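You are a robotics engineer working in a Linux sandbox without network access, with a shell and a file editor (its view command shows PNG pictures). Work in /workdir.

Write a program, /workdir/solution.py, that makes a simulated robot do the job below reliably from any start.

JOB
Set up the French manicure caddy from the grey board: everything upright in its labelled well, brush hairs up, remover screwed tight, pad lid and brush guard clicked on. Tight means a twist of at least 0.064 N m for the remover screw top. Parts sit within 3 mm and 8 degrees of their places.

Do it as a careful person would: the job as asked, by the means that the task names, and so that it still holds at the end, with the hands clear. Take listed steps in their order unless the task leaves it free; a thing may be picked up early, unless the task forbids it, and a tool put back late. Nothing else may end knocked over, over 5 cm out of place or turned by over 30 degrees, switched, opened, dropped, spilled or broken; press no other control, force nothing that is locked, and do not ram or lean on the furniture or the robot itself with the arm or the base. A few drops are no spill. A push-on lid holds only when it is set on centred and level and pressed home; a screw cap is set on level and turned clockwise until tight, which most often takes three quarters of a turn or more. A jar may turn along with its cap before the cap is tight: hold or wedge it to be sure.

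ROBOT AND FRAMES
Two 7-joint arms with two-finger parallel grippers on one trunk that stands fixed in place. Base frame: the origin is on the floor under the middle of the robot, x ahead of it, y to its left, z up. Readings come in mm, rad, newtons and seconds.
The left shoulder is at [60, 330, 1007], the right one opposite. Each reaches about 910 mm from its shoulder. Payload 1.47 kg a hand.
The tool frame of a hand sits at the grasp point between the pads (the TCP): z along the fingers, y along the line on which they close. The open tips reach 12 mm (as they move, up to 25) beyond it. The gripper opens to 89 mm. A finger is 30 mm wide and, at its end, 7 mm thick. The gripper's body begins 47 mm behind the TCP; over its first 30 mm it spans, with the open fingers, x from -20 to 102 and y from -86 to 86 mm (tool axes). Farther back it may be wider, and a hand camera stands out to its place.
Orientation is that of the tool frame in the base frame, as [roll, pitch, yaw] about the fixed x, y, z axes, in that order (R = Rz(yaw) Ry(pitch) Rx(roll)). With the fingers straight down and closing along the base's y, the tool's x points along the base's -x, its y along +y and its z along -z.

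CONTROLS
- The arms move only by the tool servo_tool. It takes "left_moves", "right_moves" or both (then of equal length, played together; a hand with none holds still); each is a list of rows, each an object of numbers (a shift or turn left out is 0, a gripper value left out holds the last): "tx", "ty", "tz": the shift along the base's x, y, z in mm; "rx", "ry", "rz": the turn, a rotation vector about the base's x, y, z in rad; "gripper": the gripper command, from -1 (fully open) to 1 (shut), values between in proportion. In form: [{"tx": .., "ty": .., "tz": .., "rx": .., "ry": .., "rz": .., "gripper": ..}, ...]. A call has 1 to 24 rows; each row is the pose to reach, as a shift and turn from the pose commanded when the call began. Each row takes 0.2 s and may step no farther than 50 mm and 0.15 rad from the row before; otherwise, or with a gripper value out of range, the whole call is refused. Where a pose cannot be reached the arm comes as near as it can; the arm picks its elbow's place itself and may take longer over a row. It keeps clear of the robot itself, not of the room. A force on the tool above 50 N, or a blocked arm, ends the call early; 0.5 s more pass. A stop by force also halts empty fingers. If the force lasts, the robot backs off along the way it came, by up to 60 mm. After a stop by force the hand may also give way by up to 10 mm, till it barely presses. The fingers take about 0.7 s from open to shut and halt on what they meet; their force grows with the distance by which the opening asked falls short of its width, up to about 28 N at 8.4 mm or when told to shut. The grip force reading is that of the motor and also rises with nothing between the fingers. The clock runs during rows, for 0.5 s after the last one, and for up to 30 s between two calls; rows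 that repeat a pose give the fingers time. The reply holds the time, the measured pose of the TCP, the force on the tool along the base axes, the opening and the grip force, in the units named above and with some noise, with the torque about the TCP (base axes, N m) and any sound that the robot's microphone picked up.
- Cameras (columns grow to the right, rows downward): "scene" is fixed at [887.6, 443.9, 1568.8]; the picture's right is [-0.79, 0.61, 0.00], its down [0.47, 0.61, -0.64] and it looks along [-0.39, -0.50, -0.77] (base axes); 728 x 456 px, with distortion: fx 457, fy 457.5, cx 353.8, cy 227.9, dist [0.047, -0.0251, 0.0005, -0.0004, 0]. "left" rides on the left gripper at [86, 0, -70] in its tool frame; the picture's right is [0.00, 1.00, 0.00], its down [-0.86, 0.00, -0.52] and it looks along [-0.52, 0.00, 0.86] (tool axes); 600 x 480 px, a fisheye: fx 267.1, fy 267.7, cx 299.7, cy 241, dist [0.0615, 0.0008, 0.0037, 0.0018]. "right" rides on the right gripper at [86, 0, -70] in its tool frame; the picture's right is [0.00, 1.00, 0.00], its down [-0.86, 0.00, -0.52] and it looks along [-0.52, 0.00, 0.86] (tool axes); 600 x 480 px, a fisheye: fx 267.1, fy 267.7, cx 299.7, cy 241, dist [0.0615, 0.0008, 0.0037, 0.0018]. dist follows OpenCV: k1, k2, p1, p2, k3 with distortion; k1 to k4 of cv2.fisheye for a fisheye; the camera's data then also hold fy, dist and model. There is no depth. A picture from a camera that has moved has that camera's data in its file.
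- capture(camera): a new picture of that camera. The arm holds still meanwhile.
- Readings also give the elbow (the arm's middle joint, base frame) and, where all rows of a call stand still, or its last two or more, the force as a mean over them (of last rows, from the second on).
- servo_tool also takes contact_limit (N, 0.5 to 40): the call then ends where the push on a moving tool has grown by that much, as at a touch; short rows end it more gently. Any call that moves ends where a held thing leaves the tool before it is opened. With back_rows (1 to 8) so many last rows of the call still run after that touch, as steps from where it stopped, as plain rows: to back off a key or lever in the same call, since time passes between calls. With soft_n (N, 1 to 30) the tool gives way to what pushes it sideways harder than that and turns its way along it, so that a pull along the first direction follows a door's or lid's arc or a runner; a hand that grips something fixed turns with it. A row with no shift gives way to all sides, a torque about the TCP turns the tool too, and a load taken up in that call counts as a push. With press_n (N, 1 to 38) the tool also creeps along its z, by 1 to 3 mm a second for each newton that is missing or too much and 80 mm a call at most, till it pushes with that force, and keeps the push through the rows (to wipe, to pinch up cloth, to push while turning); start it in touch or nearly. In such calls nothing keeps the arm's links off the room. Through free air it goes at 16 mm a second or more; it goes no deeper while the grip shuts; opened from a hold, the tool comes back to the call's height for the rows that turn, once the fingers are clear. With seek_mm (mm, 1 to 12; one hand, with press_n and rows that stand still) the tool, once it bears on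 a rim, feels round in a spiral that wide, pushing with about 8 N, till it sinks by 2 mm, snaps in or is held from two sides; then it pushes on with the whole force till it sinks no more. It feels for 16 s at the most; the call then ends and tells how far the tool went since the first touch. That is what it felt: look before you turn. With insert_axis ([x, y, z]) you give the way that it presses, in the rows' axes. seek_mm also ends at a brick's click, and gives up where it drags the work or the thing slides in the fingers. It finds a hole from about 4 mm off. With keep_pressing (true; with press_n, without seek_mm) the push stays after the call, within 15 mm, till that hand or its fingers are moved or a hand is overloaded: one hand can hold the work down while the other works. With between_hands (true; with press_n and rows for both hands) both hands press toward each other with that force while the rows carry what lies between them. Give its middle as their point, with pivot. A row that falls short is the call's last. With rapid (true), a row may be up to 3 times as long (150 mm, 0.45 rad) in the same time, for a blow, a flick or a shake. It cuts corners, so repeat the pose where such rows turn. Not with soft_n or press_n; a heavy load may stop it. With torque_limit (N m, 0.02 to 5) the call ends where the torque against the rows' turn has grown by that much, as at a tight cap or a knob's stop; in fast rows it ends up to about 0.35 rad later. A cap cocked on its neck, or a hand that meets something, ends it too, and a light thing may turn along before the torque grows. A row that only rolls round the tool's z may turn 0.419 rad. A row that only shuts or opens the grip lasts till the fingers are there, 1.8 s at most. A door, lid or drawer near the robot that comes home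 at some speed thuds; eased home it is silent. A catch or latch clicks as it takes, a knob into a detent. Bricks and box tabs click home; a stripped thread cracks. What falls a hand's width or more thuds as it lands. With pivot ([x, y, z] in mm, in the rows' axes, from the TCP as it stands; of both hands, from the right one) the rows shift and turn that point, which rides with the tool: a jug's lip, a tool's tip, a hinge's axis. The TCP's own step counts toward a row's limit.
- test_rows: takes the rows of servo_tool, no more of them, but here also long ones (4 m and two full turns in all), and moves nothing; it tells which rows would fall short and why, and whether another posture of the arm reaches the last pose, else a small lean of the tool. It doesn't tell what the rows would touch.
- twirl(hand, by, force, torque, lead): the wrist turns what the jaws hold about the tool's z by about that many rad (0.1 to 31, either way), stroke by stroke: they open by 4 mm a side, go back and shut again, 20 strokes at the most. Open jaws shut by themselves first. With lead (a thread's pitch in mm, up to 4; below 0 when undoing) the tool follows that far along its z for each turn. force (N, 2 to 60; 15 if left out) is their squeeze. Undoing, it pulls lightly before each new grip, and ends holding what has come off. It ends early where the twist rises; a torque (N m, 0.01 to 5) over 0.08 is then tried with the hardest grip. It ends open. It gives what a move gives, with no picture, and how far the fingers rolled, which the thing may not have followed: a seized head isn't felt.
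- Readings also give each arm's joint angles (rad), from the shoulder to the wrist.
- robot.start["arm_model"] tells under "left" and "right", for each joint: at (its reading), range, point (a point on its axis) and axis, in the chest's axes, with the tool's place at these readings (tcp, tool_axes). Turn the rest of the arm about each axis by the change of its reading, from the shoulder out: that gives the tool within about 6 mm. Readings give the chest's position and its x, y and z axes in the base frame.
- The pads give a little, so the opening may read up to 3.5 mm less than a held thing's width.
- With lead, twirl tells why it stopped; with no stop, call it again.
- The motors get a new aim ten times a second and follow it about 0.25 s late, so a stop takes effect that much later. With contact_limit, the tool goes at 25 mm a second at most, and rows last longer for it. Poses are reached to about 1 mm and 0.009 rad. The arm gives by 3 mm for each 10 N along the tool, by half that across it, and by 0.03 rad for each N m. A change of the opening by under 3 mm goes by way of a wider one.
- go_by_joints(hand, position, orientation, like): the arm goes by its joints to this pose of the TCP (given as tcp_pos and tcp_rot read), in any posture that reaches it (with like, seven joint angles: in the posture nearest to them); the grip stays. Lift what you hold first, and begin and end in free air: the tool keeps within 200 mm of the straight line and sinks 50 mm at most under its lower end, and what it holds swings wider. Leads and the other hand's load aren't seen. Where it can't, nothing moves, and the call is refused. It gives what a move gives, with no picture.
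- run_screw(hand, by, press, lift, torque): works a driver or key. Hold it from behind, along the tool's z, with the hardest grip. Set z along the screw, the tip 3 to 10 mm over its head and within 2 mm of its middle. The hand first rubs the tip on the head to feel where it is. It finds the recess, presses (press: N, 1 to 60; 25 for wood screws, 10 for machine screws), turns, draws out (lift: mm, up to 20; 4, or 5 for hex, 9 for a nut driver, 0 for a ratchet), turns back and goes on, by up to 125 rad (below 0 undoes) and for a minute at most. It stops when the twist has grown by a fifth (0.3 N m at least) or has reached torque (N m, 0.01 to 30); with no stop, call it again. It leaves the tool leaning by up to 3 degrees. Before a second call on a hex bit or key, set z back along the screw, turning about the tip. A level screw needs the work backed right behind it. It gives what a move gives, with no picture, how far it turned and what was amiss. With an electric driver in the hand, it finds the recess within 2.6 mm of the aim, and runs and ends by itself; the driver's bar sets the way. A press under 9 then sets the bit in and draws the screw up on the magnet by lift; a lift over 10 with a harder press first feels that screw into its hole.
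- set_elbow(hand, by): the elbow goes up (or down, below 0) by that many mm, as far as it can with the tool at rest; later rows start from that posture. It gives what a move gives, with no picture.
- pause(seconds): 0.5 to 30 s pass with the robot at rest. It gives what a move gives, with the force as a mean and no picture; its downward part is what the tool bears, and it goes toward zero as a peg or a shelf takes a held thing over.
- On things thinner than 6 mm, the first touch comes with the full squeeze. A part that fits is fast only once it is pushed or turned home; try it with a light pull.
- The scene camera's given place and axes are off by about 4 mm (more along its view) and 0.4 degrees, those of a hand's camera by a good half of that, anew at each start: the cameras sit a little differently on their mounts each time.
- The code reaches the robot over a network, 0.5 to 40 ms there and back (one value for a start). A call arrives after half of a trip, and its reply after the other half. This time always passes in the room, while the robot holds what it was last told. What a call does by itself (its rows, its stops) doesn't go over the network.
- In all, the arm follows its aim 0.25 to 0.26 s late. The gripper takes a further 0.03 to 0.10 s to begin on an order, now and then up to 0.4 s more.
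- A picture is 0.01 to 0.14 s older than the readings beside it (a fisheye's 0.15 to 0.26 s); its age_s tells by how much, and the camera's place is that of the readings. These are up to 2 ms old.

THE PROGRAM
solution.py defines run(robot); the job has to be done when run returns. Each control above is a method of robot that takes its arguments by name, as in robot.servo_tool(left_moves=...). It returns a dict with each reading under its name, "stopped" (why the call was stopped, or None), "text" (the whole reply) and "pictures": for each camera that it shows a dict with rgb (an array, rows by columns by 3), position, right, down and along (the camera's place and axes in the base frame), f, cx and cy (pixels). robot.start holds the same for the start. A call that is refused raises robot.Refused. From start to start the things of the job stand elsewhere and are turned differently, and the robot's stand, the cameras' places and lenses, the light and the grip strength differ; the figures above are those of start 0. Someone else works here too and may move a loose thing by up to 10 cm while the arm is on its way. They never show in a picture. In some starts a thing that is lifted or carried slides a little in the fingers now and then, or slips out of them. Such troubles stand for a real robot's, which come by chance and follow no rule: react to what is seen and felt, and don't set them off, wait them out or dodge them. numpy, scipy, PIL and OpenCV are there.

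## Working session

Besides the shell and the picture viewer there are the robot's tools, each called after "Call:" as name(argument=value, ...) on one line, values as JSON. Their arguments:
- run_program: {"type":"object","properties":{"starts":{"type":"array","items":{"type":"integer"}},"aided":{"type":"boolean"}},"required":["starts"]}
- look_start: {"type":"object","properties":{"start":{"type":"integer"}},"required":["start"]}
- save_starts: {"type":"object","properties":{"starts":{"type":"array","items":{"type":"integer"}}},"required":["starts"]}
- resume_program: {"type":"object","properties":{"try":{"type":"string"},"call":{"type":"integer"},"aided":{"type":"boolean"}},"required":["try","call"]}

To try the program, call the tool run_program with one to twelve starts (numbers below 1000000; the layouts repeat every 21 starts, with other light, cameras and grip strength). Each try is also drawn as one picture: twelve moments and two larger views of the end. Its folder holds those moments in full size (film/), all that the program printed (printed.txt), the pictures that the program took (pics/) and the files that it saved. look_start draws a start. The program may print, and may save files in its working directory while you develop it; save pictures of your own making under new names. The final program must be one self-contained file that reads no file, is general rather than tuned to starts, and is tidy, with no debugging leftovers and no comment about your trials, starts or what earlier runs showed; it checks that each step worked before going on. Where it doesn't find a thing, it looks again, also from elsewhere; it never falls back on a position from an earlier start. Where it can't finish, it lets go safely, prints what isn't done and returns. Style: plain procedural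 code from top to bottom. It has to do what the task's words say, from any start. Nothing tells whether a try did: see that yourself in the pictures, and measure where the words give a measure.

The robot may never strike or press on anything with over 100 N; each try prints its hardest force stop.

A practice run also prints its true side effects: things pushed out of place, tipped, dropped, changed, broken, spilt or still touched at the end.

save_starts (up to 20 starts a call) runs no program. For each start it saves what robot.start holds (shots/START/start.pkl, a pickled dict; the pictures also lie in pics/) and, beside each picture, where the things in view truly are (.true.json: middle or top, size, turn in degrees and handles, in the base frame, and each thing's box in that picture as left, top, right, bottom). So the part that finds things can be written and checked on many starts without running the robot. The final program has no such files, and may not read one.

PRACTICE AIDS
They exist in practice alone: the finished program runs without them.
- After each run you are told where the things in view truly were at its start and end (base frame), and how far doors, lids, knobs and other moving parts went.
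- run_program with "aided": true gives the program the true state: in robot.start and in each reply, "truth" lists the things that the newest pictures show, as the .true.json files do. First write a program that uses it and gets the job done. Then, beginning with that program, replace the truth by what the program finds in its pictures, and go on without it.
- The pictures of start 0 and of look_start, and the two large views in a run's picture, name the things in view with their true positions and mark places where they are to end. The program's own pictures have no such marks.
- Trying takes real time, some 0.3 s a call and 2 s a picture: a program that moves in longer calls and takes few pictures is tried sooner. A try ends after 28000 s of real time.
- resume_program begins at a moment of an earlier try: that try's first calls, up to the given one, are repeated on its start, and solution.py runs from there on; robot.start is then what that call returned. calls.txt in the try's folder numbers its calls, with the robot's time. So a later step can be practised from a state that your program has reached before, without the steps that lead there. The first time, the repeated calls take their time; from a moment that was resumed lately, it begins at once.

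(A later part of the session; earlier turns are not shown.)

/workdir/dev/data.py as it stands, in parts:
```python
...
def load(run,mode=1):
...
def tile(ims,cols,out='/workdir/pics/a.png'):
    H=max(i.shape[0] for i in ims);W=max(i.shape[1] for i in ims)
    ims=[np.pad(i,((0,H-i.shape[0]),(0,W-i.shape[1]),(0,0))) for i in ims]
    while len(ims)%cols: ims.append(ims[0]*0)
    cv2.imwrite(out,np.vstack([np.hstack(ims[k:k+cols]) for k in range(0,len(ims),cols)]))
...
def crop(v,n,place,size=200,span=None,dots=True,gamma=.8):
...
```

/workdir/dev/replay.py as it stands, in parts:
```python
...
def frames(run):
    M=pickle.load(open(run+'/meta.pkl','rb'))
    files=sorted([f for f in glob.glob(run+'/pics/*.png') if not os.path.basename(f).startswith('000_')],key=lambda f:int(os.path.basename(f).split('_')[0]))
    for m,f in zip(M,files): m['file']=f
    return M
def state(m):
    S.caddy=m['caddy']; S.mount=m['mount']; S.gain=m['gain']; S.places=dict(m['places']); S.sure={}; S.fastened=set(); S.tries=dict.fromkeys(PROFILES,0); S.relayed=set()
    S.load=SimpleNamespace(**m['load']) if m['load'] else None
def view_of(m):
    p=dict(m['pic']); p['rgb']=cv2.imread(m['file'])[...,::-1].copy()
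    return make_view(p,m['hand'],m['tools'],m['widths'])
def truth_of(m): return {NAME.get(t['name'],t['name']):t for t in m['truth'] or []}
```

```bash
cd /workdir && cat src/80_look.py src/90_job.py
```

```text
# ---------------------------------------------------------------- looking

def camera_pose(hand, eye, roll, tilt):
    """The pose that puts a hand's camera at an eye, with the fingers tilted toward the camera's side.

    Near the body the tilt is lessened, and far away the eye is drawn in.
    """
    for _ in range(40):
        pose = np.r_[0, 0, 0, roll, tilt * heading(roll)[:2]]
        pose[:3] = eye - rotation_of(pose) @ CAMERA_AT
        if effort(hand, pose[None])[0] < 1.2:
            break
        if wrist_of(hand, pose[:3], rotation_of(pose))[0] < 170:
            tilt -= 0.05
        else:
            eye = eye - 8 * unit((eye - SHOULDER[hand]) * [1, 1, 0])
    return pose


def find_caddy():
    """Finds the caddy from high above. Returns the views that show it."""
    for x, y in ((470, 200), (400, 120), (560, 280)):
        views = []
        for hand in HANDS:
            move(hand, camera_pose(hand, np.array([x, y * SIDE[hand], 1150]), 0.0, 0.55), 45)
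            views.append(look(hand))
        caddy, match = max(map(spot_caddy, views), key=lambda result: result[1])
        if match > 0.5:
            S.caddy = caddy
            if fit_caddy(views, np.array([10, 10, 20, 0.1]), (8, 8, 6, 3)) > 0.3:
                return views
            S.caddy = None
    raise Trouble("the caddy was not found")


def caddy_views(hand):
    """Views of the caddy with the hand turned in many ways, from which its camera is calibrated."""
    away = bearing(S.caddy - np.r_[SHOULDER[hand], 0])
    views = []
    for offset, roll, tilt in (((-70, 0, 234), away / 2, 0.545), ((-150, 0, 214), away, 0.95)):
        travel(hand, camera_pose(hand, from_caddy(offset), roll, tilt))
        views.append(look(hand))
    for roll in away + np.array([-1.5, 0, 1.5]) * SIDE[hand]:
        travel(hand, camera_pose(hand, from_caddy([0, 0, 190]) + 86 * heading(roll), roll, 0.0))
        views.append(look(hand))
    return views


def side_views(hand, again=False):
    """Views that cover a hand's half of the work area; again, they are taken from elsewhere."""
    eyes = [(20, 150, 0.15), (20, 290, 0.15), (20, 430, 0.15), (-150, 400, 0.545), (-150, 260, 0.545), (-150, 120, 0.545)]
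    if again:
        eyes = [(90, 40, 0.3), (90, 210, 0.3), (90, 370, 0.3), (-40, 520, 0.4), (-70, 340, 0.4), (-70, 190, 0.4),
                (-200, 40, 0.545), (-50, 20, 0.545)]
    views = []
    for x, y, tilt in eyes:
        travel(hand, camera_pose(hand, from_caddy([x, y * SIDE[hand], 224]), 0.0, tilt), FULLY_OPEN)
        views.append(look(hand))
    park(hand)
    return views


def first_survey():
    """Finds the caddy, calibrates the cameras on it and finds the parts."""
    views, sides = find_caddy(), []
    park("left")
    for hand in HANDS[::-1]:
        views += caddy_views(hand)
        sides += side_views(hand)
    views += sides
    if fit_caddy(views, np.array([5, 5, 5, 0.05]), (8, 6, 3, 2, 2), np.array([0.5, 0.5, 0.5, 1, 1, 1])) < 0.5:
        raise Trouble("the caddy could not be measured")
    for view in views:
        mount_camera(view, S.mount[view.hand])
    balance_colours(views[2:])
    search(list(PROFILES), sides, WORK_LOW, WORK_HIGH)


def seek(names, near):
    """Looks for lost parts, first on the side where they were last seen, then everywhere."""
    first = "left" if to_caddy(near)[1] > 0 else "right"
    views = []
    for hand, again in ((first, False), (OTHER[first], False), (first, True), (OTHER[first], True)):
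        names = [name for name in names if name not in S.places or S.sure[name] < 0.45]
        if names:
            views += side_views(hand, again)
            search(names, views, WORK_LOW - again * np.array([0, 90, 0]), WORK_HIGH + again * np.array([20, 90, 40]))


def visible(name, view):
    """The share of a part's outline that a view shows."""
    points = part_outline(name, S.places[name], view.eye)[0]
    others = {other: place for other, place in S.places.items() if other != name}
    return np.mean(shows(view, points) & ~hidden(view.eye, points, others))


def examine(name, place, views):
    """Fits a part near a place. Returns the fitted place and how sure that is."""
    return judge(name, place, views, [unclaimed_bins(view, name) for view in views])


def check_neighbours(view):
    """Forgets the loose parts that a view should show and does not."""
    gone = [name for name in S.places
            if not is_home(name) and np.linalg.norm(middle_of(name) - view.eye) < 260 and visible(name, view) > 0.5
            and examine(name, S.places[name], [view])[1] < 0.12]
    for name in gone:
        S.last_seen = S.places.pop(name)[0]
    if gone:
        raise Trouble(f"not where it was: {', '.join(gone)}")


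def refit(name, views):
    """Refines a part's place. One that stands on level ground is taken as upright."""
    place = fit_part(name, S.places[name], views)[0]
    under = ground(place[0] + corners(name)[1, 1] * heading(np.arange(8) * np.pi / 4))
    if place[1][2] > 0.996 and np.ptp(under) < 1 and abs(under[0] - place[0][2]) < 3 and name != "brush":
        place = fit_part(name, (np.r_[place[0][:2], under[0]], UP), views, np.array([4, 4, 0.1]), 0.001, (3, 2))[0]
    S.places[name] = place


def watch(hand, target, holder):
    """Brings a hand to where its camera sees a point across the other hand's camera.

    Returns whether such a place was found.
    """
    ways = heading(np.arange(24) * np.pi / 12)
    sights = unit(ways[:, None] + np.array([0.5, 0.9])[:, None] * UP).reshape(-1, 3)
    others = {name: place for name, place in S.places.items() if name != S.load.name}
    position, rotation = tool(holder)
    body = cKDTree(position + gripper_points(round(opening(holder))) @ rotation.T)
    rim = target + (corners(S.load.name)[1, 1] + 1) * ways[::3] + 3 * UP
    wanted = 0.85 if S.load.name == "screw top" else 0.4
    poses, costs = [], []
    for sight, distance in product(sights, (190, 240)):
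        eye = target + distance * sight
        covered = hidden(eye, rim, others, 0.5).mean() + (body.query(np.linspace(target + 30 * sight, eye, 20))[0].min() < 8)
        tried = np.array([np.r_[0, 0, 0, roll, -lean * unit(sight[:2])]
                          for roll in np.arange(12) * np.pi / 6 for lean in (0.1, 0.4, 0.7, 1.0)])
        rotations = rotation_of(tried)
        tried = arm_poses(hand, eye - rotations @ CAMERA_AT, rotations)
        off_centre = np.arccos(np.clip(rotations @ [-0.26, 0, 0.965] @ -sight, -1, 1))
        squint = abs(unit(sight[:2]) @ unit(np.cross(rotation[:, 1], UP))[:2])
        poses.append(tried)
        costs.append(effort(hand, tried) + (off_centre / 0.55) ** 4 + 4 * covered + 4 * (squint - wanted) ** 2
                     + distance / 150 + sight[2])
    poses, costs = np.vstack(poses), np.concatenate(costs)
    heights, points, tests = height_map()[..., -1:], gripper_points(20), 0
    for pose in poses[np.argsort(costs)[:min(300, (costs < 9).sum())]]:
        apart = body.query(pose[:3] + points[::5] @ rotation_of(pose).T, distance_upper_bound=45)[0].min() > 40
        if apart and depth_in(heights, pose[None], points)[0, 0] < -15 and tests < 12:
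            tests += 1
            if reachable(hand, [raised(pose, 40), pose]):
                travel(hand, pose, 20)
                move(hand, pose)
                return True
    return False


def joint_views(hands):
    """A view from each of these hands, brought into line with the others by the caddy in it."""
    views = [capture(hand) for hand in hands]
    fit_caddy(views, np.array([1, 1, 0.5, 0.003]), (3, 2))
    caddy = S.caddy
    for view in views:
        fit_caddy([view], np.array([0.5, 0.5, 0.3, 0.0001]), (2,))
        view.eye, S.caddy = view.eye - (S.caddy - caddy)[:3], caddy
    return views


# ---------------------------------------------------------------- handling parts

def carried(hand):
    """Where the part in a hand is."""
    position, rotation = tool(hand)
    return position + rotation @ S.load.hold[0], rotation @ S.load.hold[1]


def in_hand(hand, place):
    """The hold of a part at a place, given that the fingers centre it between them."""
    position, rotation = tool(hand)
    return (place[0] - position) @ rotation * [1, 0, 1], unit(place[1] @ rotation * [1, 0, 1])


def is_at(name, goal, within=2.5):
    foot, axis = S.places[name]
    return np.linalg.norm(foot - goal[0]) < within and axis @ goal[1] > np.cos(0.11)


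def is_home(name):
    if name in CLOSURES:
        return name in S.fastened and name in S.places and is_home(CLOSURES[name][0]) and is_at(name, goal_of(name), 3.5)
    return name in S.places and is_at(name, goal_of(name))


def check_grip(hand, name):
    if not -4.5 < opening(hand) - GRIPS[name][1] < 3.5:
        raise Trouble(f"the fingers did not hold the {name}")


def pick_up(plan):
    """Looks at a part from two sides, then grips it."""
    name, hand = plan.name, plan.hand
    expected = middle_of(name)
    above = raised(plan.pick, 50)
    aside = min((rolled(above, angle) for angle in (1.1, -1.1)), key=lambda pose: effort(hand, pose[None])[0])
    views = []
    for pose in (aside, above):
        travel(hand, pose, plan.width)
        views.append(look(hand))
        check_neighbours(views[-1])
    refit(name, views)
    if np.linalg.norm(middle_of(name) - expected) > 4:
        raise Trouble(f"the {name} is a little off where it was")
    pose = holding(plan.pick, plan.hold, S.places[name])
    touched = move(hand, raised(pose, 45)) or creep(hand, raised(pose, 22)) or creep(hand, pose)
    if touched:
        if S.aim[hand][2] - pose[2] > 4:
            raise Trouble(f"the fingers met something over the {name}")
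        move(hand, raised(S.aim[hand], 1.5))
    set_opening(hand, 0)
    S.load = SimpleNamespace(name=name, hand=hand, hold=in_hand(hand, S.places[name]), width=plan.width)
    check_grip(hand, name)


def measure_hold(hands):
    """Measures how the part sits in the fingers of the first of the hands that look."""
    name, hand = S.load.name, hands[0]
    foot, axis = S.places[name] = carried(hand)
    views = joint_views(hands)
    fits = [fit_part(name, (foot - slid * UP, axis), views, np.array([4, 4, 6]), 0.12) for slid in (0, 5, 10, 15)]
    place, support = max(fits, key=lambda fit: fit[1])
    if support > 0.3:
        S.places[name] = place
        position, rotation = tool(hand)
        S.load.hold = (place[0] - position) @ rotation, place[1] @ rotation
    if name in CLOSURES:
        refit(CLOSURES[name][0], views)
    return views


def height_left(hand, goal):
    return (carried(hand)[0] - goal[0]) @ goal[1]


def lower(hand, goal, depth):
    """Lowers the held part to a goal, through a fit of some depth, until it touches."""
    for height in (depth + 9, depth + 3, -4):
        if creep(hand, holding(S.aim[hand], S.load.hold, (goal[0] + height * goal[1], goal[1]))):
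            break


def fit_in(plan, hands):
    """Sets the held part into its well, or onto what it closes."""
    name, hand = plan.name, plan.hand
    seat = CLOSURES[name][2] if name in CLOSURES else 0
    for attempt in range(3):
        move(hand, holding(S.aim[hand], S.load.hold, (goal_of(name)[0] + (overlap(name) + 16) * UP, UP)), 8, contact_limit=5)
        play(hand, S.aim[hand][None])
        check_grip(hand, name)
        measure_hold(hands)
        goal = goal_of(name)
        lower(hand, goal, overlap(name))
        if height_left(hand, goal) > seat + 3.5 and (attempt or name not in ("brush", "brush guard")):
            play(hand, np.tile(S.aim[hand], (2, 1)), press_n=5, seek_mm=3, insert_axis=[0, 0, -1])
            creep(hand, raised(S.aim[hand], -max(height_left(hand, goal), 0) - 3))
        if height_left(hand, goal) < seat + 3.5:
            return
    raise Trouble(f"the {name} did not go in")


def click_on(hand, name):
    """Presses the held lid or guard home."""
    for force in (14, 18, 23):
        move(hand, raised(S.aim[hand], -22), 1.0, contact_limit=force)
        if S.snapped:
            return
    raise Trouble(f"the {name} did not click")


def twist_holds(hand):
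    """Turns on a little past the end of the thread. Returns whether the twist is well above tight."""
    twists = [0.0]
    for force in (14, 14, 16, 16, 18, 18):
        if move(hand, rolled(S.aim[hand], -0.09), angle=0.03, press_n=force, torque_limit=2 * TIGHT):
            return True
        twists.append(S.reply[hand + "_moment"][2])
        if np.mean(twists[-2:]) > 1.5 * TIGHT:
            return True
    return False


def screw_tight(hand):
    """Turns the held top clockwise, stroke by stroke, pressing the bottle down against turning along."""
    name = "screw top"
    middle = S.aim[hand][3] - SIDE[hand] * joints(hand)[6]
    foot, left = goal_of(name)[0], np.clip(height_left(hand, goal_of(name)), 0, CLOSURES[name][2])
    for force in (10, 10, 10, 12, 14, 16):
        start, stopped = S.aim[hand][3], False
        while S.aim[hand][3] > middle - 2.1 and not stopped:
            end = rolled(S.aim[hand], max(-2.4, middle - 2.2 - S.aim[hand][3]))
            stopped = move(hand, end, angle=0.3, press_n=force, torque_limit=1.5 * TIGHT)
        left -= THREAD_PITCH * (start - S.aim[hand][3]) / (2 * np.pi)
        print(f"stroke left {left:.1f} stopped {stopped}")
        if (left < 2 if stopped else left < -1.5) and twist_holds(hand):
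            return
        relax(hand)
        set_opening(hand, S.load.width)
        S.load.hold = hold_for(name, 0, 9)
        again = holding(np.r_[S.aim[hand][:3], middle + 2.4, 0, 0], S.load.hold, (foot + max(left, 0) * UP, UP))
        move(hand, np.r_[again[:3], S.aim[hand][3], 0, 0])
        while S.aim[hand][3] < again[3] - 0.01:
            move(hand, rolled(S.aim[hand], min(2.5, again[3] - S.aim[hand][3])), angle=0.4)
        creep(hand, again)
        set_opening(hand, 0)
        check_grip(hand, name)
    raise Trouble("the screw top did not get tight")


def relax(hand):
    """Takes a downward push off the tool."""
    push = S.reply[hand + "_force"][2]
    if push > 3:
        move(hand, raised(S.aim[hand], 0.65 * push))
        S.aim[hand] = measured(hand)


def let_go():
    """Takes the push off the held part, opens the fingers and lifts them clear of it."""
    name, hand, width = S.load.name, S.load.hand, S.load.width
    S.places[name] = carried(hand)
    relax(hand)
    set_opening(hand, width)
    S.load = None
    move(hand, raised(S.aim[hand], 20), 7)
    move(hand, raised(S.aim[hand], 35))


def carry_over(plan):
    """Lifts the gripped part and brings it over its goal. Returns the hands whose cameras see it there."""
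    name, hand = plan.name, plan.hand
    depth = overlap(name) if plan.final else 0
    move(hand, raised(S.aim[hand], 12), 4)
    check_grip(hand, name)
    travel(hand, raised(holding(plan.put, S.load.hold, plan.goal), depth + 22))
    check_grip(hand, name)
    S.places[name] = carried(hand)
    return [hand, OTHER[hand]] if watch(OTHER[hand], plan.goal[0] + (depth + 8) * UP, hand) else [hand]


def carry_out(plan):
    """Takes a part to its goal, fastens it there if it is a closure, and checks the result."""
    name, hand, hands = plan.name, plan.hand, [plan.hand]
    closing = plan.final and name in CLOSURES
    pick_up(plan)
    S.snapped = False
    if not plan.final:
        hands = carry_over(plan)
        measure_hold(hands)
        lower(hand, plan.goal, 0)
        S.relayed.add(name)
    elif not (closing and is_at(name, plan.goal, CLOSURES[name][2] + 2)):
        hands = carry_over(plan)
        fit_in(plan, hands)
    if closing and name == "screw top":
        park(OTHER[hand])
        hands = [hand]
        screw_tight(hand)
    elif closing:
        click_on(hand, name)
    let_go()
    goal = S.places[name] = goal_of(name) if plan.final else plan.goal
    play(hand, S.aim[hand][None])
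    views = [capture(side) for side in hands]
    S.places[name], sure = examine(name, goal, views)
    print(f"{name}: sure {sure:.2f}, off {np.round(S.places[name][0] - goal[0], 1)}, tilt {np.degrees(np.arccos(min(1, S.places[name][1] @ goal[1]))):.1f}")
    if closing:
        S.fastened.add(name)
    if sure < 0.12:
        S.last_seen = S.places.pop(name)[0]
        raise Trouble(f"the {name} is not where it was put")
    refit(name, views)
    for side in (OTHER[hand], hand):
        park(side)


def set_down():
    """Puts the held part on a free spot if it can, else straight down, and lets go of it."""
    name, hand = S.load.name, S.load.hand
    park(OTHER[hand])
    heights = height_map((name,))
    for spot in free_spots(name):
        poses = grip_poses(name, spot, S.load.hold, S.load.width, heights, [hand], 50).get(hand)
        if poses and reachable(hand, [raised(S.aim[hand], 40), raised(poses[0][1], 60), poses[0][1]]):
            travel(hand, raised(poses[0][1], 22))
            break
    move(hand, raised(S.aim[hand], S.caddy[2] + TABLE_Z - carried(hand)[0][2] - 3), 4, contact_limit=4)
    let_go()


def recover():
    """After a step that failed, frees the hand that was at work and takes both arms out of the way."""
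    if S.load:
        name, hand = S.load.name, S.load.hand
        S.places[name] = carried(hand)
        try:
            check_grip(hand, name)
            if name in CLOSURES and is_at(name, goal_of(name), CLOSURES[name][2] + 2):
                let_go()
            else:
                set_down()
        except Trouble:
            set_opening(hand, max(S.load.width, opening(hand) + 8))
        S.last_seen, S.load = S.places.pop(name)[0], None
    for hand in sorted(HANDS, key=lambda side: abs(S.aim[side][1] - 420 * SIDE[side])):
        park(hand)


# ---------------------------------------------------------------- the job

def next_plan():
    """The next thing to do: the easiest of the first stage that has something that can be done."""
    for stage in STAGES:
        names = [name for name in stage if name in S.places and not is_home(name) and S.tries[name] < 6
                 and (name in WELLS or is_home(CLOSURES[name][0]))]
        plans = []
        for name in names:
            plans += best_plan(name)
            if plans and min(plan.cost for plan in plans) < 1.5:
                break
        plan = plans and first_reachable(sorted(plans, key=lambda plan: plan.cost))
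        if plan:
            return plan
    return None


def work():
    searches = dict.fromkeys(PROFILES, 0)
    while True:
        try:
            lost = [name for name in PROFILES if name not in S.places and searches[name] < 2]
            if lost:
                seek(lost, S.last_seen)
                searches.update({name: 0 if name in S.places else searches[name] + 1 for name in lost})
            plan = next_plan()
            if plan is None:
                return
            S.tries[plan.name] += 1
            print(f"{plan.name}: {plan.hand} hand, {'to its place' if plan.final else 'to a free spot'}")
            carry_out(plan)
        except Trouble as trouble:
            print(trouble)
            recover()


def run(robot):
    S.robot, S.reply, S.caddy, S.load, S.snapped = robot, dict(robot.start), None, None, False
    S.mount = {hand: np.zeros(6) for hand in HANDS}
    S.places, S.sure, S.gain, S.aim, S.posture, S.fastened, S.relayed = {}, {}, {}, {}, {}, set(), set()
    S.tries, S.last_seen = dict.fromkeys(PROFILES, 0), np.zeros(3)
    for hand in HANDS:
        roll = bearing(wrist_of(hand, *tool(hand))) + SIDE[hand] * joints(hand)[6]
        S.aim[hand] = pose_of(*tool(hand), roll)
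    for hand in HANDS:
        park(hand)
    first_survey()
    work()
    for hand in HANDS:
        park(hand)
    left = [name for name in PROFILES if not is_home(name)]
    print("Not done: " + ", ".join(left) if left else "The caddy is set up.")
```

```bash
cd /workdir && cat dev/wrap.py dev/replay.py dev/ev.sh dev/build.py dev/data.py; ls dev; ls runs/013_start43
```

```text
"""Development wrapper: runs prog with logging."""
import sys,time,pickle,os,traceback,inspect,shutil,importlib.util
os.environ['OMP_NUM_THREADS']='1'; os.environ['OPENBLAS_NUM_THREADS']='1'
import numpy as np, cv2
cv2.setNumThreads(1)
np.set_printoptions(suppress=True,precision=2,linewidth=200)
def run(robot,patch=None):
    shutil.copy('/workdir/prog.py','prog_used.py')
    spec=importlib.util.spec_from_file_location('prog','prog_used.py'); P=importlib.util.module_from_spec(spec); spec.loader.exec_module(P)
    S=P.S; log=open('log.txt','w',buffering=1); meta=[]; N=[0]; t0=time.time()
    def stack(): return '>'.join(f.name for f in traceback.extract_stack() if f.filename.endswith('prog_used.py') and f.name not in('run','work','call','play'))
    call0=P.call
    def call(control,**k):
        N[0]+=1
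        r=call0(control,**k); R=S.reply
        if control=='capture':
            meta.append(dict(n=N[0],hand=k['camera'],where=stack(),tools={h:P.tool(h) for h in P.HANDS},widths={h:P.opening(h) for h in P.HANDS},
              caddy=S.caddy,mount=dict(S.mount),gain=dict(S.gain),places=dict(S.places),load=S.load and dict(vars(S.load)),truth=r.get('truth'),pic={a:b for a,b in r['pictures'][k['camera']].items() if a!='rgb'}))
            pickle.dump(meta,open('meta.pkl','wb'))
            print('#%d capture %s %s'%(N[0],k['camera'],stack()),file=log)
        elif control=='test_rows':
            if 'every row' not in r['text']: print('#%d test %s'%(N[0],r['text'][:260].replace('\n',' ')),file=log)
        else:
            h='left' if 'left_moves' in k or k.get('hand')=='left' else 'right'; rows=k.get(h+'_moves',[])
            extra=[l for l in r['text'].split('\n') if not l.startswith(('left_','right_','chest','time_s','left joints','right joints'))]
            print('#%d t%.0f %s %s n%d p%s F%s Mz%.2f w%.1f %s %s'%(N[0],R['time_s'],h[0],stack(),len(rows),R[h+'_tcp_pos'],R[h+'_force'],R[h+'_moment'][2],R[h+'_grip_width'],{a:b for a,b in k.items() if 'moves' not in a} or '',' | '.join(extra).replace('the force on the tool changed by as much as was asked; the commanded pose now lies on the row\'s line, as far along as the tool got','TOUCH')[:300]),R[h+'_joint angles'] if 'park' in stack() or 'reach' in r['text'] else '',file=log)
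        return r
    P.call=call
    def say(*a):
        print(*a,file=log)
    P.print=say
    def traced(name,fmt):
        f=getattr(P,name)
        def g(*a,**k):
            r=f(*a,**k)
            try: say('   ',name,fmt(r,*a))
            except Exception as e: say('   ',name,'?',e)
            return r
        setattr(P,name,g)
    traced('first_reachable',lambda r,pl: r and '%s %s cost %.1f (best %.1f) pitch %.0f w%d pick %s put %s'%(r.name,r.hand,r.cost,pl[0].cost,np.degrees(np.arctan2(r.hold[1][0],-r.hold[1][2])),r.width,r.pick,r.put))
    traced('search',lambda r,names,*a: '; '.join('%s %.2f'%(n,S.sure[n])+(' %s %s'%(P.middle_of(n).round(),S.places[n][1]) if n in S.places and len(names)<4 else '') for n in names))
    traced('measure_hold',lambda r,hands: '%s %s %s caddy %s'%(hands,*S.load.hold,S.caddy))
    traced('in_hand',lambda r,*a:'%s %s'%r)
    traced('lower',lambda r,hand,goal,d:'off %s'%(P.carried(hand)[0]-goal[0]))
    traced('examine',lambda r,n,pl,v:'%s %.2f moved %.1f'%(n,r[1],np.linalg.norm(r[0][0]-pl[0])))
    traced('watch',lambda r,h,*a:'%s %s'%(r,S.aim[h]))
    if patch: patch(P)
    try: P.run(robot)
    except Exception: traceback.print_exc(file=log); print(traceback.format_exc()[-600:])
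    import resource; say('real %.0f cpu %.0f robot %.0f mem %d'%(time.time()-t0,time.process_time(),S.reply['time_s'],resource.getrusage(0).ru_maxrss/1000))
    print(''.join(open('log.txt').readlines()[-2:]))
from data import *
def frames(run):
    M=pickle.load(open(run+'/meta.pkl','rb'))
    files=sorted([f for f in glob.glob(run+'/pics/*.png') if not os.path.basename(f).startswith('000_')],key=lambda f:int(os.path.basename(f).split('_')[0]))
    for m,f in zip(M,files): m['file']=f
    return M
def state(m):
    S.caddy=m['caddy']; S.mount=m['mount']; S.gain=m['gain']; S.places=dict(m['places']); S.sure={}; S.fastened=set(); S.tries=dict.fromkeys(PROFILES,0); S.relayed=set()
    S.load=SimpleNamespace(**m['load']) if m['load'] else None
def view_of(m):
    p=dict(m['pic']); p['rgb']=cv2.imread(m['file'])[...,::-1].copy()
    return make_view(p,m['hand'],m['tools'],m['widths'])
def truth_of(m): return {NAME.get(t['name'],t['name']):t for t in m['truth'] or []}
#!/bin/bash
# notable events of runs
for r in "$@"; do echo "=== $r"; grep -v "^#\|^    \(examine\|in_hand\|watch True\|measure_hold\|lower\|first_reach\)\|hand, to its place\|: sure 0.[4-9]\|^stroke\|^  File\|^    [a-z ^~]*[(=^~]" $r/log.txt | tail -n +2 | cut -c1-190; grep "out of reach\|blocked\|thud\|crack\|go_by" $r/log.txt | cut -c1-60,120-330 | head -${N:-5}; done
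import glob
open('/workdir/prog.py','w').write(''.join(open(f).read() for f in sorted(glob.glob('/workdir/src/*.py'))))
import sys,pickle,json,glob,os; sys.path[:0]=['/workdir','/workdir/dev']
exec(open('/workdir/dev/build.py').read())
import prog; from prog import *
np.set_printoptions(suppress=True,precision=2,linewidth=170)
NAME={'new white polish':'white polish','new pink polish':'pink polish','new top coat':'top coat','new base coat':'base coat','new remover':'remover','remover screw top':'screw top','pad tub':'pad tub','pad tub lid':'pad lid','dip cup':'dip cup','brush guard':'brush guard','filbert brush':'brush'}
RUNS=sorted(glob.glob('/workdir/runs/011_start*'))
def load(run,mode=1):
    S.mount={h:np.zeros(6) for h in HANDS}; S.places={}
    V=[]
    for d in pickle.load(open(run+'/views.pkl','rb')):
        if d['cam']=='scene': continue
        tools=dict(d['tcp'])
        if mode==0:
            R=np.array([d['right'],d['down'],d['along']]).T@CAMERA_AXES.T; R=Rotation.from_matrix(R).as_matrix()
            tools[d['cam']]=(d['position']-R@CAMERA_AT,R)
        v=make_view(d,d['cam'],tools,d['width']); v.tag=d['tag']; V.append(v)
    T=json.load(open(run+'/truth.json')) if os.path.exists(run+'/truth.json') else {}
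    return V,{NAME.get(k,k):t for k,t in T.items()}
def tile(ims,cols,out='/workdir/pics/a.png'):
    H=max(i.shape[0] for i in ims);W=max(i.shape[1] for i in ims)
    ims=[np.pad(i,((0,H-i.shape[0]),(0,W-i.shape[1]),(0,0))) for i in ims]
    while len(ims)%cols: ims.append(ims[0]*0)
    cv2.imwrite(out,np.vstack([np.hstack(ims[k:k+cols]) for k in range(0,len(ims),cols)]))
def calibrated(run):
    """views of a survey run with the cameras calibrated (cached)"""
    V,T=load(run,1); f=run+'/cal.pkl'
    if os.path.exists(f): S.caddy,S.mount=pickle.load(open(f,'rb'))
    else:
        S.caddy=np.r_[np.array(T['caddy block']['centre'])+[0,0,15],0]
        fit_caddy([v for v in V if v.tag in('cal','survey','overview')],np.array([5,5,5,.05]),(8,6,3,2,2),np.array([1,1,1,2,2,2.])*.5)
        pickle.dump((S.caddy,S.mount),open(f,'wb'))
    for v in V: mount_camera(v,S.mount[v.hand])
    return V,T
def true_places(run,V,T):
    """places fitted from the truth's centres (cached)"""
    f=run+'/places.pkl'
    if os.path.exists(f): return pickle.load(open(f,'rb'))
    out={}
    for n in PROFILES:
        t=T[n]; c=np.array(t['centre']); tl=np.radians(t['tilt'])
        near=[v for v in V if np.linalg.norm(v.eye-c)<330 and sample(v.free,project(v,c[None]))[0]>0]
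        best=(None,-1)
        for a in (np.arange(24)*np.pi/12 if tl>.05 else [0.]):
            ax=np.sin(tl)*heading(np.float64(a))+np.cos(tl)*UP
            p=fit_part(n,(c-ax*length(n)/2,ax),near[-4:],1.,.15,(3,2))
            if p[1]>best[1]: best=p
        out[n]=fit_part(n,best[0],near,3.,.1)[0]
    pickle.dump(out,open(f,'wb')); return out
def crop(v,n,place,size=200,span=None,dots=True,gamma=.8):
    c=place[0]+place[1]*length(n)/2; u=project(v,c); P,Tn,O=part_outline(n,place,v.eye); uv=project(v,P)
    h=span or np.abs(uv-u).max()+7; k=size/2/h
    M=np.array([[k,0,size/2-k*u[0]],[0,k,size/2-k*u[1]]])
    im=cv2.warpAffine(np.uint8(255*(np.clip(v.image[...,::-1],0,255)/255)**gamma),M,(size,size),flags=cv2.INTER_CUBIC)
    if dots:
        for q in (uv-u)*k+size/2:
            if 0<=q.min() and q.max()<size-1: cv2.circle(im,(int(round(q[0])),int(round(q[1]))),1,(0,255,0),-1)
    return im
__pycache__
ba0.py
build.py
cal0.npy
cam0.py
data.py
ev.sh
gm.py
lib0.py
replay.py
showv.py
t10.py
t11.py
t2.py
t3.py
t4.py
t5.py
t6.py
t7.py
t8.py
t9.py
t_caddy.py
wrap.py
__pycache__
calls.txt
film
film.png
log.txt
meta.pkl
pics
printed.txt
prog_used.py
solution.py
```

```bash
cd /workdir && bash dev/ev.sh runs/013_start43 runs/013_start49 runs/013_start50 runs/013_start51 | cut -c1-260
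```

```text
=== runs/013_start43
pad tub: sure 0.06, off [ 0.6 -0.6 -0.7], tilt 0.8
the pad tub is not where it was put
    search pad tub 0.43 [523.   6. 804.] [0.01 0.01 1.  ]
    search pad tub 0.35 [523.   6. 805.] [0.01 0.   1.  ]
    search pad tub 0.38 [522.   6. 804.] [0.02 0.02 1.  ]
    search pad tub 0.34 [522.   6. 804.] [ 0.03 -0.    1.  ]
brush: sure 0.02, off [-0.5 -0.5 -0.6], tilt 0.5
the brush is not where it was put
    search brush 0.43 [591. 114. 799.] [ 1.    0.   -0.01]
    search brush 0.56 [590. 114. 799.] [ 1.    0.01 -0.02]
pad tub: sure 0.07, off [ 0.6 -1.  -0.6], tilt 1.4
the pad tub is not where it was put
    search pad tub 0.36 [523.   6. 805.] [0.   0.01 1.  ]
    search pad tub 0.29
    search pad tub 0.29
    search pad tub 0.25
    search pad tub 0.34 [523.   6. 805.] [0.   0.02 1.  ]
    search pad tub 0.34 [523.   6. 805.] [0.01 0.01 1.  ]
    search pad tub 0.31 [522.   6. 804.] [-0.01  0.03  1.  ]
    search pad tub 0.29
Not done: pad lid, pad tub, brush, brush guard
real 1450 cpu 158 robot 1019 mem 610
=== runs/013_start49
remover: sure 0.18, off [-2.   0.8  0.7], tilt 1.3
not where it was: remover
    search remover 0.70 [612. 196. 834.] [-0.24 -0.1   0.97]
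brush: sure 0.29, off [-0.7 -0.1 -0. ], tilt 0.4
screw top: sure 0.33, off [ 0.6 -0.6 -0.3], tilt 0.5
pad lid: sure 0.34, off [ 0.6 -0.   0.1], tilt 0.6
The caddy is set up.
real 1108 cpu 69 robot 818 mem 330
=== runs/013_start50
not where it was: brush guard
    search brush guard 0.71 [423. 285. 789.] [0.   0.01 1.  ]
not where it was: brush guard
    search brush guard 0.73 [423. 285. 789.] [0.01 0.02 1.  ]
pad tub: sure 0.05, off [-0.4  0.5  0.2], tilt 0.6
the pad tub is not where it was put
    search pad tub 0.35 [473.   7. 805.] [0.01 0.04 1.  ]
    search pad tub 0.42 [632. 362. 795.] [-0.92  0.   -0.39]
    search pad tub 0.32 [473.   7. 805.] [0.01 0.02 1.  ]
    search pad tub 0.31 [473.   8. 805.] [ 0.   -0.04  1.  ]
the remover did not go in
    search remover 0.70 [591. 351. 781.] [-0.2   0.98 -0.02]
pad tub: sure 0.06, off [ 0.6 -0.  -0.2], tilt 1.2
the pad tub is not where it was put
    search pad tub 0.52 [473.   8. 805.] [0.   0.02 1.  ]
the remover did not go in
    search remover 0.73 [378. -20. 815.] [-0.   -0.01  1.  ]
brush: sure 0.20, off [-0.5 -0.1  0.3], tilt 0.2
screw top: sure 0.37, off [ 0.7  0.7 -0.9], tilt 0.8
pad lid: sure 0.35, off [0.1 0.5 0.2], tilt 0.7
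The caddy is set up.
real 1647 cpu 114 robot 1130 mem 600
#434 t574 r carry_out>carry_over>travel n10 p[462.8, 169.6,  reach, approached as far as the arm can: row 10 (row 10: joint 5 at its end (1 is at the shoulder); short by 19.0 mm and 0.07 rad) [2.211, 1.361, -1.375, 2.164, 3.056, 0.773, -1.684]
#439 t582 r carry_out>fit_in>move n4 p[462.2, 170.5, 903.5] hand out of reach, approached as far as the arm can: row 1 (row 1: joint 5 at its end (1 is at the shoulder); short by 7.0 mm and 0.017 rad) [2.231, 1.452, -1.395, 2.164, 3.061, 0.775, -1.6]
#443 t584 r carry_out>fit_in>lower>creep>move n9 p[461.7, 17': 5} right hand out of reach, approached as far as the arm can: row 1 (row 1: the arm would meet the robot's body; short by 3.0 mm and 0.0 rad) [2.232, 1.45, -1.395, 2.161, 3.061, 0.771, -1.6]
#444 t585 r carry_out>fit_in>lower>creep>move n10 p[461.8, 1t': 5} right hand out of reach, approached as far as the arm can: row 1 (row 1: the arm would meet the robot's body; short by 4.0 mm and 0.0 rad) [2.232, 1.45, -1.395, 2.161, 3.061, 0.771, -1.6]
#445 t586 r carry_out>fit_in>lower>creep>move n16 p[461.7, 1it': 5} right hand out of reach, approached as far as the arm can: row 1 (row 1: the arm would meet the robot's body; short by 4.0 mm and 0.0 rad) [2.232, 1.45, -1.395, 2.161, 3.061, 0.771, -1.6]
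=== runs/013_start51
pad tub: sure 0.06, off [ 0.8  0.8 -0.6], tilt 0.9
the pad tub is not where it was put
    search pad tub 0.63 [523. -43. 805.] [0.01 0.01 1.  ]
brush: sure 0.15, off [-0.6 -0.4 -0.3], tilt 0.3
screw top: sure 0.36, off [-1.2  1.1  0. ], tilt 2.8
pad lid: sure 0.35, off [ 0.3  0.2 -0. ], tilt 0.4
white polish: left hand, to a free spot
Traceback (most recent call last):
Refused: row 1 steps farther than a row can; nothing moved
real 825 cpu 62 robot 668 mem 324
#458 t668 l carry_out>park>travel n22 p[413.9, -43.2, 919.0]pproached as far as the arm can: row 2 (row 2: joint 5, 7 at its end (1 is at the shoulder); short by 17.0 mm and 0.0 rad) [2.255, 0.024, -1.475, 2.646, 3.021, 0.915, -3.056]
```

```bash
cd /workdir && grep -n "brush" runs/013_start43/log.txt | head -20; awk '/first_reachable brush/{f=1} f{print; n++} n>60{exit}' runs/013_start43/log.txt | cut -c1-240
```

```text
80:    search remover 0.74; pad lid 0.82; pad tub 0.73; pink polish 0.75; top coat 0.67; base coat 0.79; white polish 0.77; brush 0.66; screw top 0.86; dip cup 0.85; brush guard 0.68
89:    examine brush 0.84 moved 0.5
175:    examine brush 0.70 moved 1.5
181:    examine brush 0.75 moved 0.4
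218:    examine brush 0.71 moved 1.4
260:    examine brush guard 0.69 moved 0.3
265:    examine brush guard 0.73 moved 0.9
346:    examine brush guard 0.67 moved 0.8
473:    first_reachable brush left cost 2.4 (best 2.4) pitch 80 w25 pick [419.69 294.22 795.32  -1.57  -0.     0.18] put [508.07  81.85 850.09  -0.52   1.21  -0.7 ]
474:brush: left hand, to its place
478:    examine brush 0.69 moved 1.7
482:    examine brush 0.67 moved 1.3
519:    examine brush 0.02 moved 0.9
520:brush: sure 0.02, off [-0.5 -0.5 -0.6], tilt 0.5
521:the brush is not where it was put
544:    search brush 0.43 [591. 114. 799.] [ 1.    0.   -0.01]
564:    search brush 0.56 [590. 114. 799.] [ 1.    0.01 -0.02]
570:    examine brush guard 0.39 moved 0.4
575:    examine brush guard 0.71 moved 0.3
577:    examine brush 0.49 moved 2.0
    first_reachable brush left cost 2.4 (best 2.4) pitch 80 w25 pick [419.69 294.22 795.32  -1.57  -0.     0.18] put [508.07  81.85 850.09  -0.52   1.21  -0.7 ]
brush: left hand, to its place
#395 t571 l carry_out>pick_up>travel n8 p[419.5, 294.5, 914.7] F[-0.2, 0.1, -0.6] Mz0.01 w24.0   
#396 t572 l carry_out>pick_up>look n1 p[419.5, 294.8, 914.9] F[0.1, -0.9, -0.6] Mz0.00 w24.0   
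#397 capture left carry_out>pick_up>look>capture
    examine brush 0.69 moved 1.7
#398 t574 l carry_out>pick_up>travel n9 p[419.6, 295.0, 915.0] F[-0.1, 1.2, -0.7] Mz-0.02 w24.0   
#399 t575 l carry_out>pick_up>look n1 p[419.5, 294.9, 914.9] F[-0.2, -0.6, 0.2] Mz-0.03 w24.0   
#400 capture left carry_out>pick_up>look>capture
    examine brush 0.67 moved 1.3
#401 t577 l carry_out>pick_up>move n4 p[418.4, 293.9, 841.4] F[0.0, 0.0, 0.5] Mz-0.01 w24.0   
#402 t578 l carry_out>pick_up>creep>move n6 p[419.1, 294.4, 816.2] F[-0.3, -0.2, 0.0] Mz-0.01 w24.0 {'contact_limit': 5}  
#403 t580 l carry_out>pick_up>creep>move n6 p[420.1, 294.8, 795.7] F[0.2, -0.3, 0.0] Mz0.01 w24.0 {'contact_limit': 5}  
#404 t581 l carry_out>pick_up>set_opening n1 p[420.8, 294.3, 795.5] F[0.3, -0.4, -0.1] Mz-0.01 w7.2   
    in_hand [-73.64   0.    27.96] [ 0.98  0.   -0.17]
#405 t582 l carry_out>carry_over>move n3 p[420.9, 294.5, 807.7] F[0.1, 0.1, 0.5] Mz0.02 w7.2   
#406 t587 l carry_out>carry_over>travel n22 p[508.7, 82.4, 896.6] F[-0.2, -0.7, 0.0] Mz-0.01 w7.2   
#408 t593 r carry_out>carry_over>watch>travel n22 p[438.0, -146.7, 931.1] F[0.9, 0.2, -0.2] Mz-0.02 w19.9   
#409 t596 r carry_out>carry_over>watch>travel n9 p[481.9, -33.6, 937.1] F[-0.2, 1.0, 0.5] Mz-0.01 w19.9   
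#410 t597 r carry_out>carry_over>watch>move n3 p[481.5, -34.0, 887.7] F[0.0, -0.1, 0.1] Mz0.01 w19.9   
    watch True [481.82 -33.8  887.87   2.62   0.87   0.5 ]
#411 t598 l carry_out>fit_in>move n1 p[508.7, 82.7, 889.8] F[-0.5, -0.8, -0.4] Mz0.00 w7.2 {'contact_limit': 5}  
#412 t599 l carry_out>fit_in n1 p[508.6, 82.5, 890.1] F[-0.2, 0.3, 0.0] Mz0.01 w7.2   
#413 capture left carry_out>fit_in>measure_hold>joint_views>capture
#414 capture right carry_out>fit_in>measure_hold>joint_views>capture
    measure_hold ['left', 'right'] [-88.9   -1.55  28.74] [ 0.99  0.02 -0.15] caddy [546.78  99.95 796.38  -0.  ]
#415 t600 l carry_out>fit_in>lower>creep>move n2 p[507.9, 82.7, 897.5] F[-0.2, 0.5, 0.6] Mz-0.05 w7.2 {'contact_limit': 5}  
#416 t601 l carry_out>fit_in>lower>creep>move n2 p[507.9, 82.5, 891.4] F[-0.3, 0.0, 0.0] Mz-0.03 w7.2 {'contact_limit': 5}  
#417 t603 l carry_out>fit_in>lower>creep>move n8 p[507.6, 82.1, 872.1] F[-0.3, -1.2, 1.0] Mz0.01 w7.2 {'contact_limit': 5} stopped in row 8 (left hand): TOUCH 
    lower off [ 0.32 -0.57  7.57]
#418 t605 l carry_out>fit_in>move n5 p[507.3, 81.5, 904.9] F[0.3, -0.1, -0.6] Mz0.03 w7.2 {'contact_limit': 5}  
#419 t606 l carry_out>fit_in n1 p[507.2, 81.6, 905.0] F[0.6, 0.2, 0.0] Mz-0.01 w7.2   
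#420 capture left carry_out>fit_in>measure_hold>joint_views>capture
#421 capture right carry_out>fit_in>measure_hold>joint_views>capture
    measure_hold ['left', 'right'] [-99.24  -2.32  28.23] [ 0.99  0.02 -0.13] caddy [546.7  100.1  796.51  -0.  ]
#422 t607 l carry_out>fit_in>lower>creep>move n1 p[507.6, 83.1, 907.7] F[-0.3, -0.1, 0.0] Mz0.02 w7.2 {'contact_limit': 5}  
#423 t608 l carry_out>fit_in>lower>creep>move n2 p[507.3, 82.9, 901.2] F[-0.6, -0.4, -1.0] Mz-0.02 w7.2 {'contact_limit': 5}  
#424 t610 l carry_out>fit_in>lower>creep>move n8 p[507.8, 82.7, 872.0] F[0.0, -1.0, 4.6] Mz0.01 w7.2 {'contact_limit': 5}  
    lower off [ 0.61  0.32 -2.57]
#425 t611 l carry_out>let_go>relax>move n1 p[506.8, 83.0, 872.9] F[0.4, -0.7, -0.1] Mz0.02 w7.2   
#426 t612 l carry_out>let_go>set_opening n1 p[506.9, 83.0, 872.9] F[0.1, 0.2, 0.4] Mz0.02 w25.5   
#427 t613 l carry_out>let_go>move n3 p[506.9, 82.8, 893.4] F[-0.2, -0.1, -0.9] Mz0.03 w25.5   
#428 t614 l carry_out>let_go>move n2 p[507.1, 82.2, 927.7] F[-0.7, -0.1, -0.6] Mz-0.01 w25.5   
#429 t615 l carry_out n1 p[507.2, 82.5, 927.7] F[0.6, 0.3, -0.4] Mz0.02 w25.5   
#430 capture left carry_out>capture
#431 capture right carry_out>capture
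    examine brush 0.02 moved 0.9
brush: sure 0.02, off [-0.5 -0.5 -0.6], tilt 0.5
the brush is not where it was put
#432 t621 l recover>park>travel n20 p[331.4, 419.9, 1030.5] F[0.7, 0.2, 0.4] Mz0.02 w25.5   [0.066, -0.709, -0.288, 2.438, -0.182, 1.391, 0.18]
#433 t626 r recover>park>travel n22 p[383.6, -283.6, 979.6] F[0.4, 0.3, -0.4] Mz0.00 w19.9   [0.536, -0.857, -0.435, 2.752, -0.284, 0.867, -0.41]
#434 t628 r recover>park>travel n11 p[328.9, -421.2, 1029.5] F[0.5, -0.8, -0.2] Mz-0.04 w19.9   [0.145, -0.73, -0.34, 2.44, -0.234, 1.407, 0.223]
#435 t631 r seek>side_views>travel n10 p[492.1, -49.8, 938.5] F[0.4, -0.4, 0.8] Mz-0.02 w88.8   
#436 t632 r seek>side_views>look n1 p[491.7, -50.4, 938.3] F[0.1, -0.1, 0.9] Mz0.03 w88.8   
#437 capture right seek>side_views>look>capture
#438 t633 r seek>side_views>travel n4 p[491.2, -191.0, 937.7] F[-0.1, 0.1, -0.3] Mz-0.01 w88.8   
#439 t634 r seek>side_views>look n1 p[491.5, -190.7, 937.6] F[-0.5, 0.4, 0.0] Mz0.00 w88.8   
#440 capture right seek>side_views>look>capture
#441 t636 r seek>side_views>travel n4 p[491.7, -329.8, 938.7] F[0.4, 0.4, 0.0] Mz-0.03 w88.8   
#442 t637 r seek>side_views>look n1 p[491.6, -329.8, 938.6] F[0.5, 0.3, 0.8] Mz-0.02 w88.8   
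#443 capture right seek>side_views>look>capture
```

View /workdir/runs/013_start43/film.png

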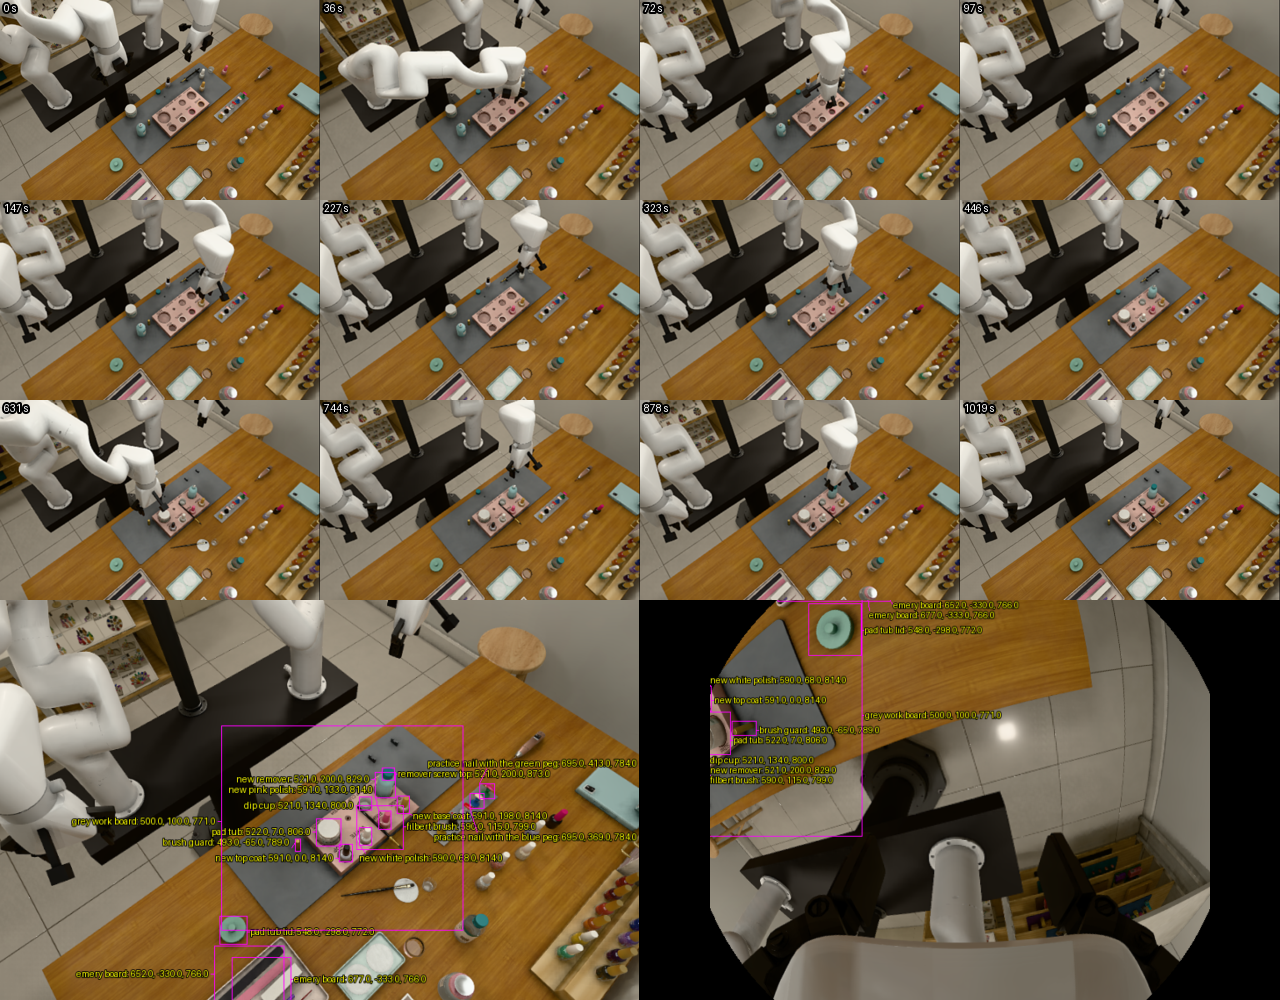

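```bash
cd /workdir && cat > dev/t12.py <<'E'
from replay import *
run=sys.argv[1]; name=sys.argv[2]; ns=[int(a) for a in sys.argv[3:]]
ims=[]
for m in frames(run):
    if m['n'] in ns:
        state(m); v=view_of(m); T=truth_of(m)
        print(m['n'],m['hand'],S.places.get(name),T.get(name) and (T[name]['centre'],T[name].get('tilt')))
        pl=S.places.get(name)
        if m['load']:
            p,R=m['tools'][S.load.hand]; pl=(p+R@S.load.hold[0],R@S.load.hold[1])
        ims.append(crop(v,name,pl,500,None,True))
tile(ims,min(len(ims),3))
E
OMP_NUM_THREADS=1 python3 dev/t12.py runs/013_start43 brush 413 414 420 421 430 431
```

```text
413 left (array([521.6 ,  75.54, 812.72]), array([-0.  , -0.01,  1.  ])) ([521.0, 75.0, 890.0], 2)
414 right (array([521.6 ,  75.54, 812.72]), array([-0.  , -0.01,  1.  ])) ([521.0, 75.0, 890.0], 2)
420 left (array([519.99,  74.42, 812.71]), array([ 0., -0.,  1.])) ([521.0, 74.0, 905.0], 2)
421 right (array([519.99,  74.42, 812.71]), array([ 0., -0.,  1.])) ([521.0, 74.0, 905.0], 2)
430 left (array([520.65,  75.14, 772.51]), array([0., 0., 1.])) ([590.0, 115.0, 799.0], 91)
431 right (array([520.65,  75.14, 772.51]), array([0., 0., 1.])) ([590.0, 115.0, 799.0], 91)
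```

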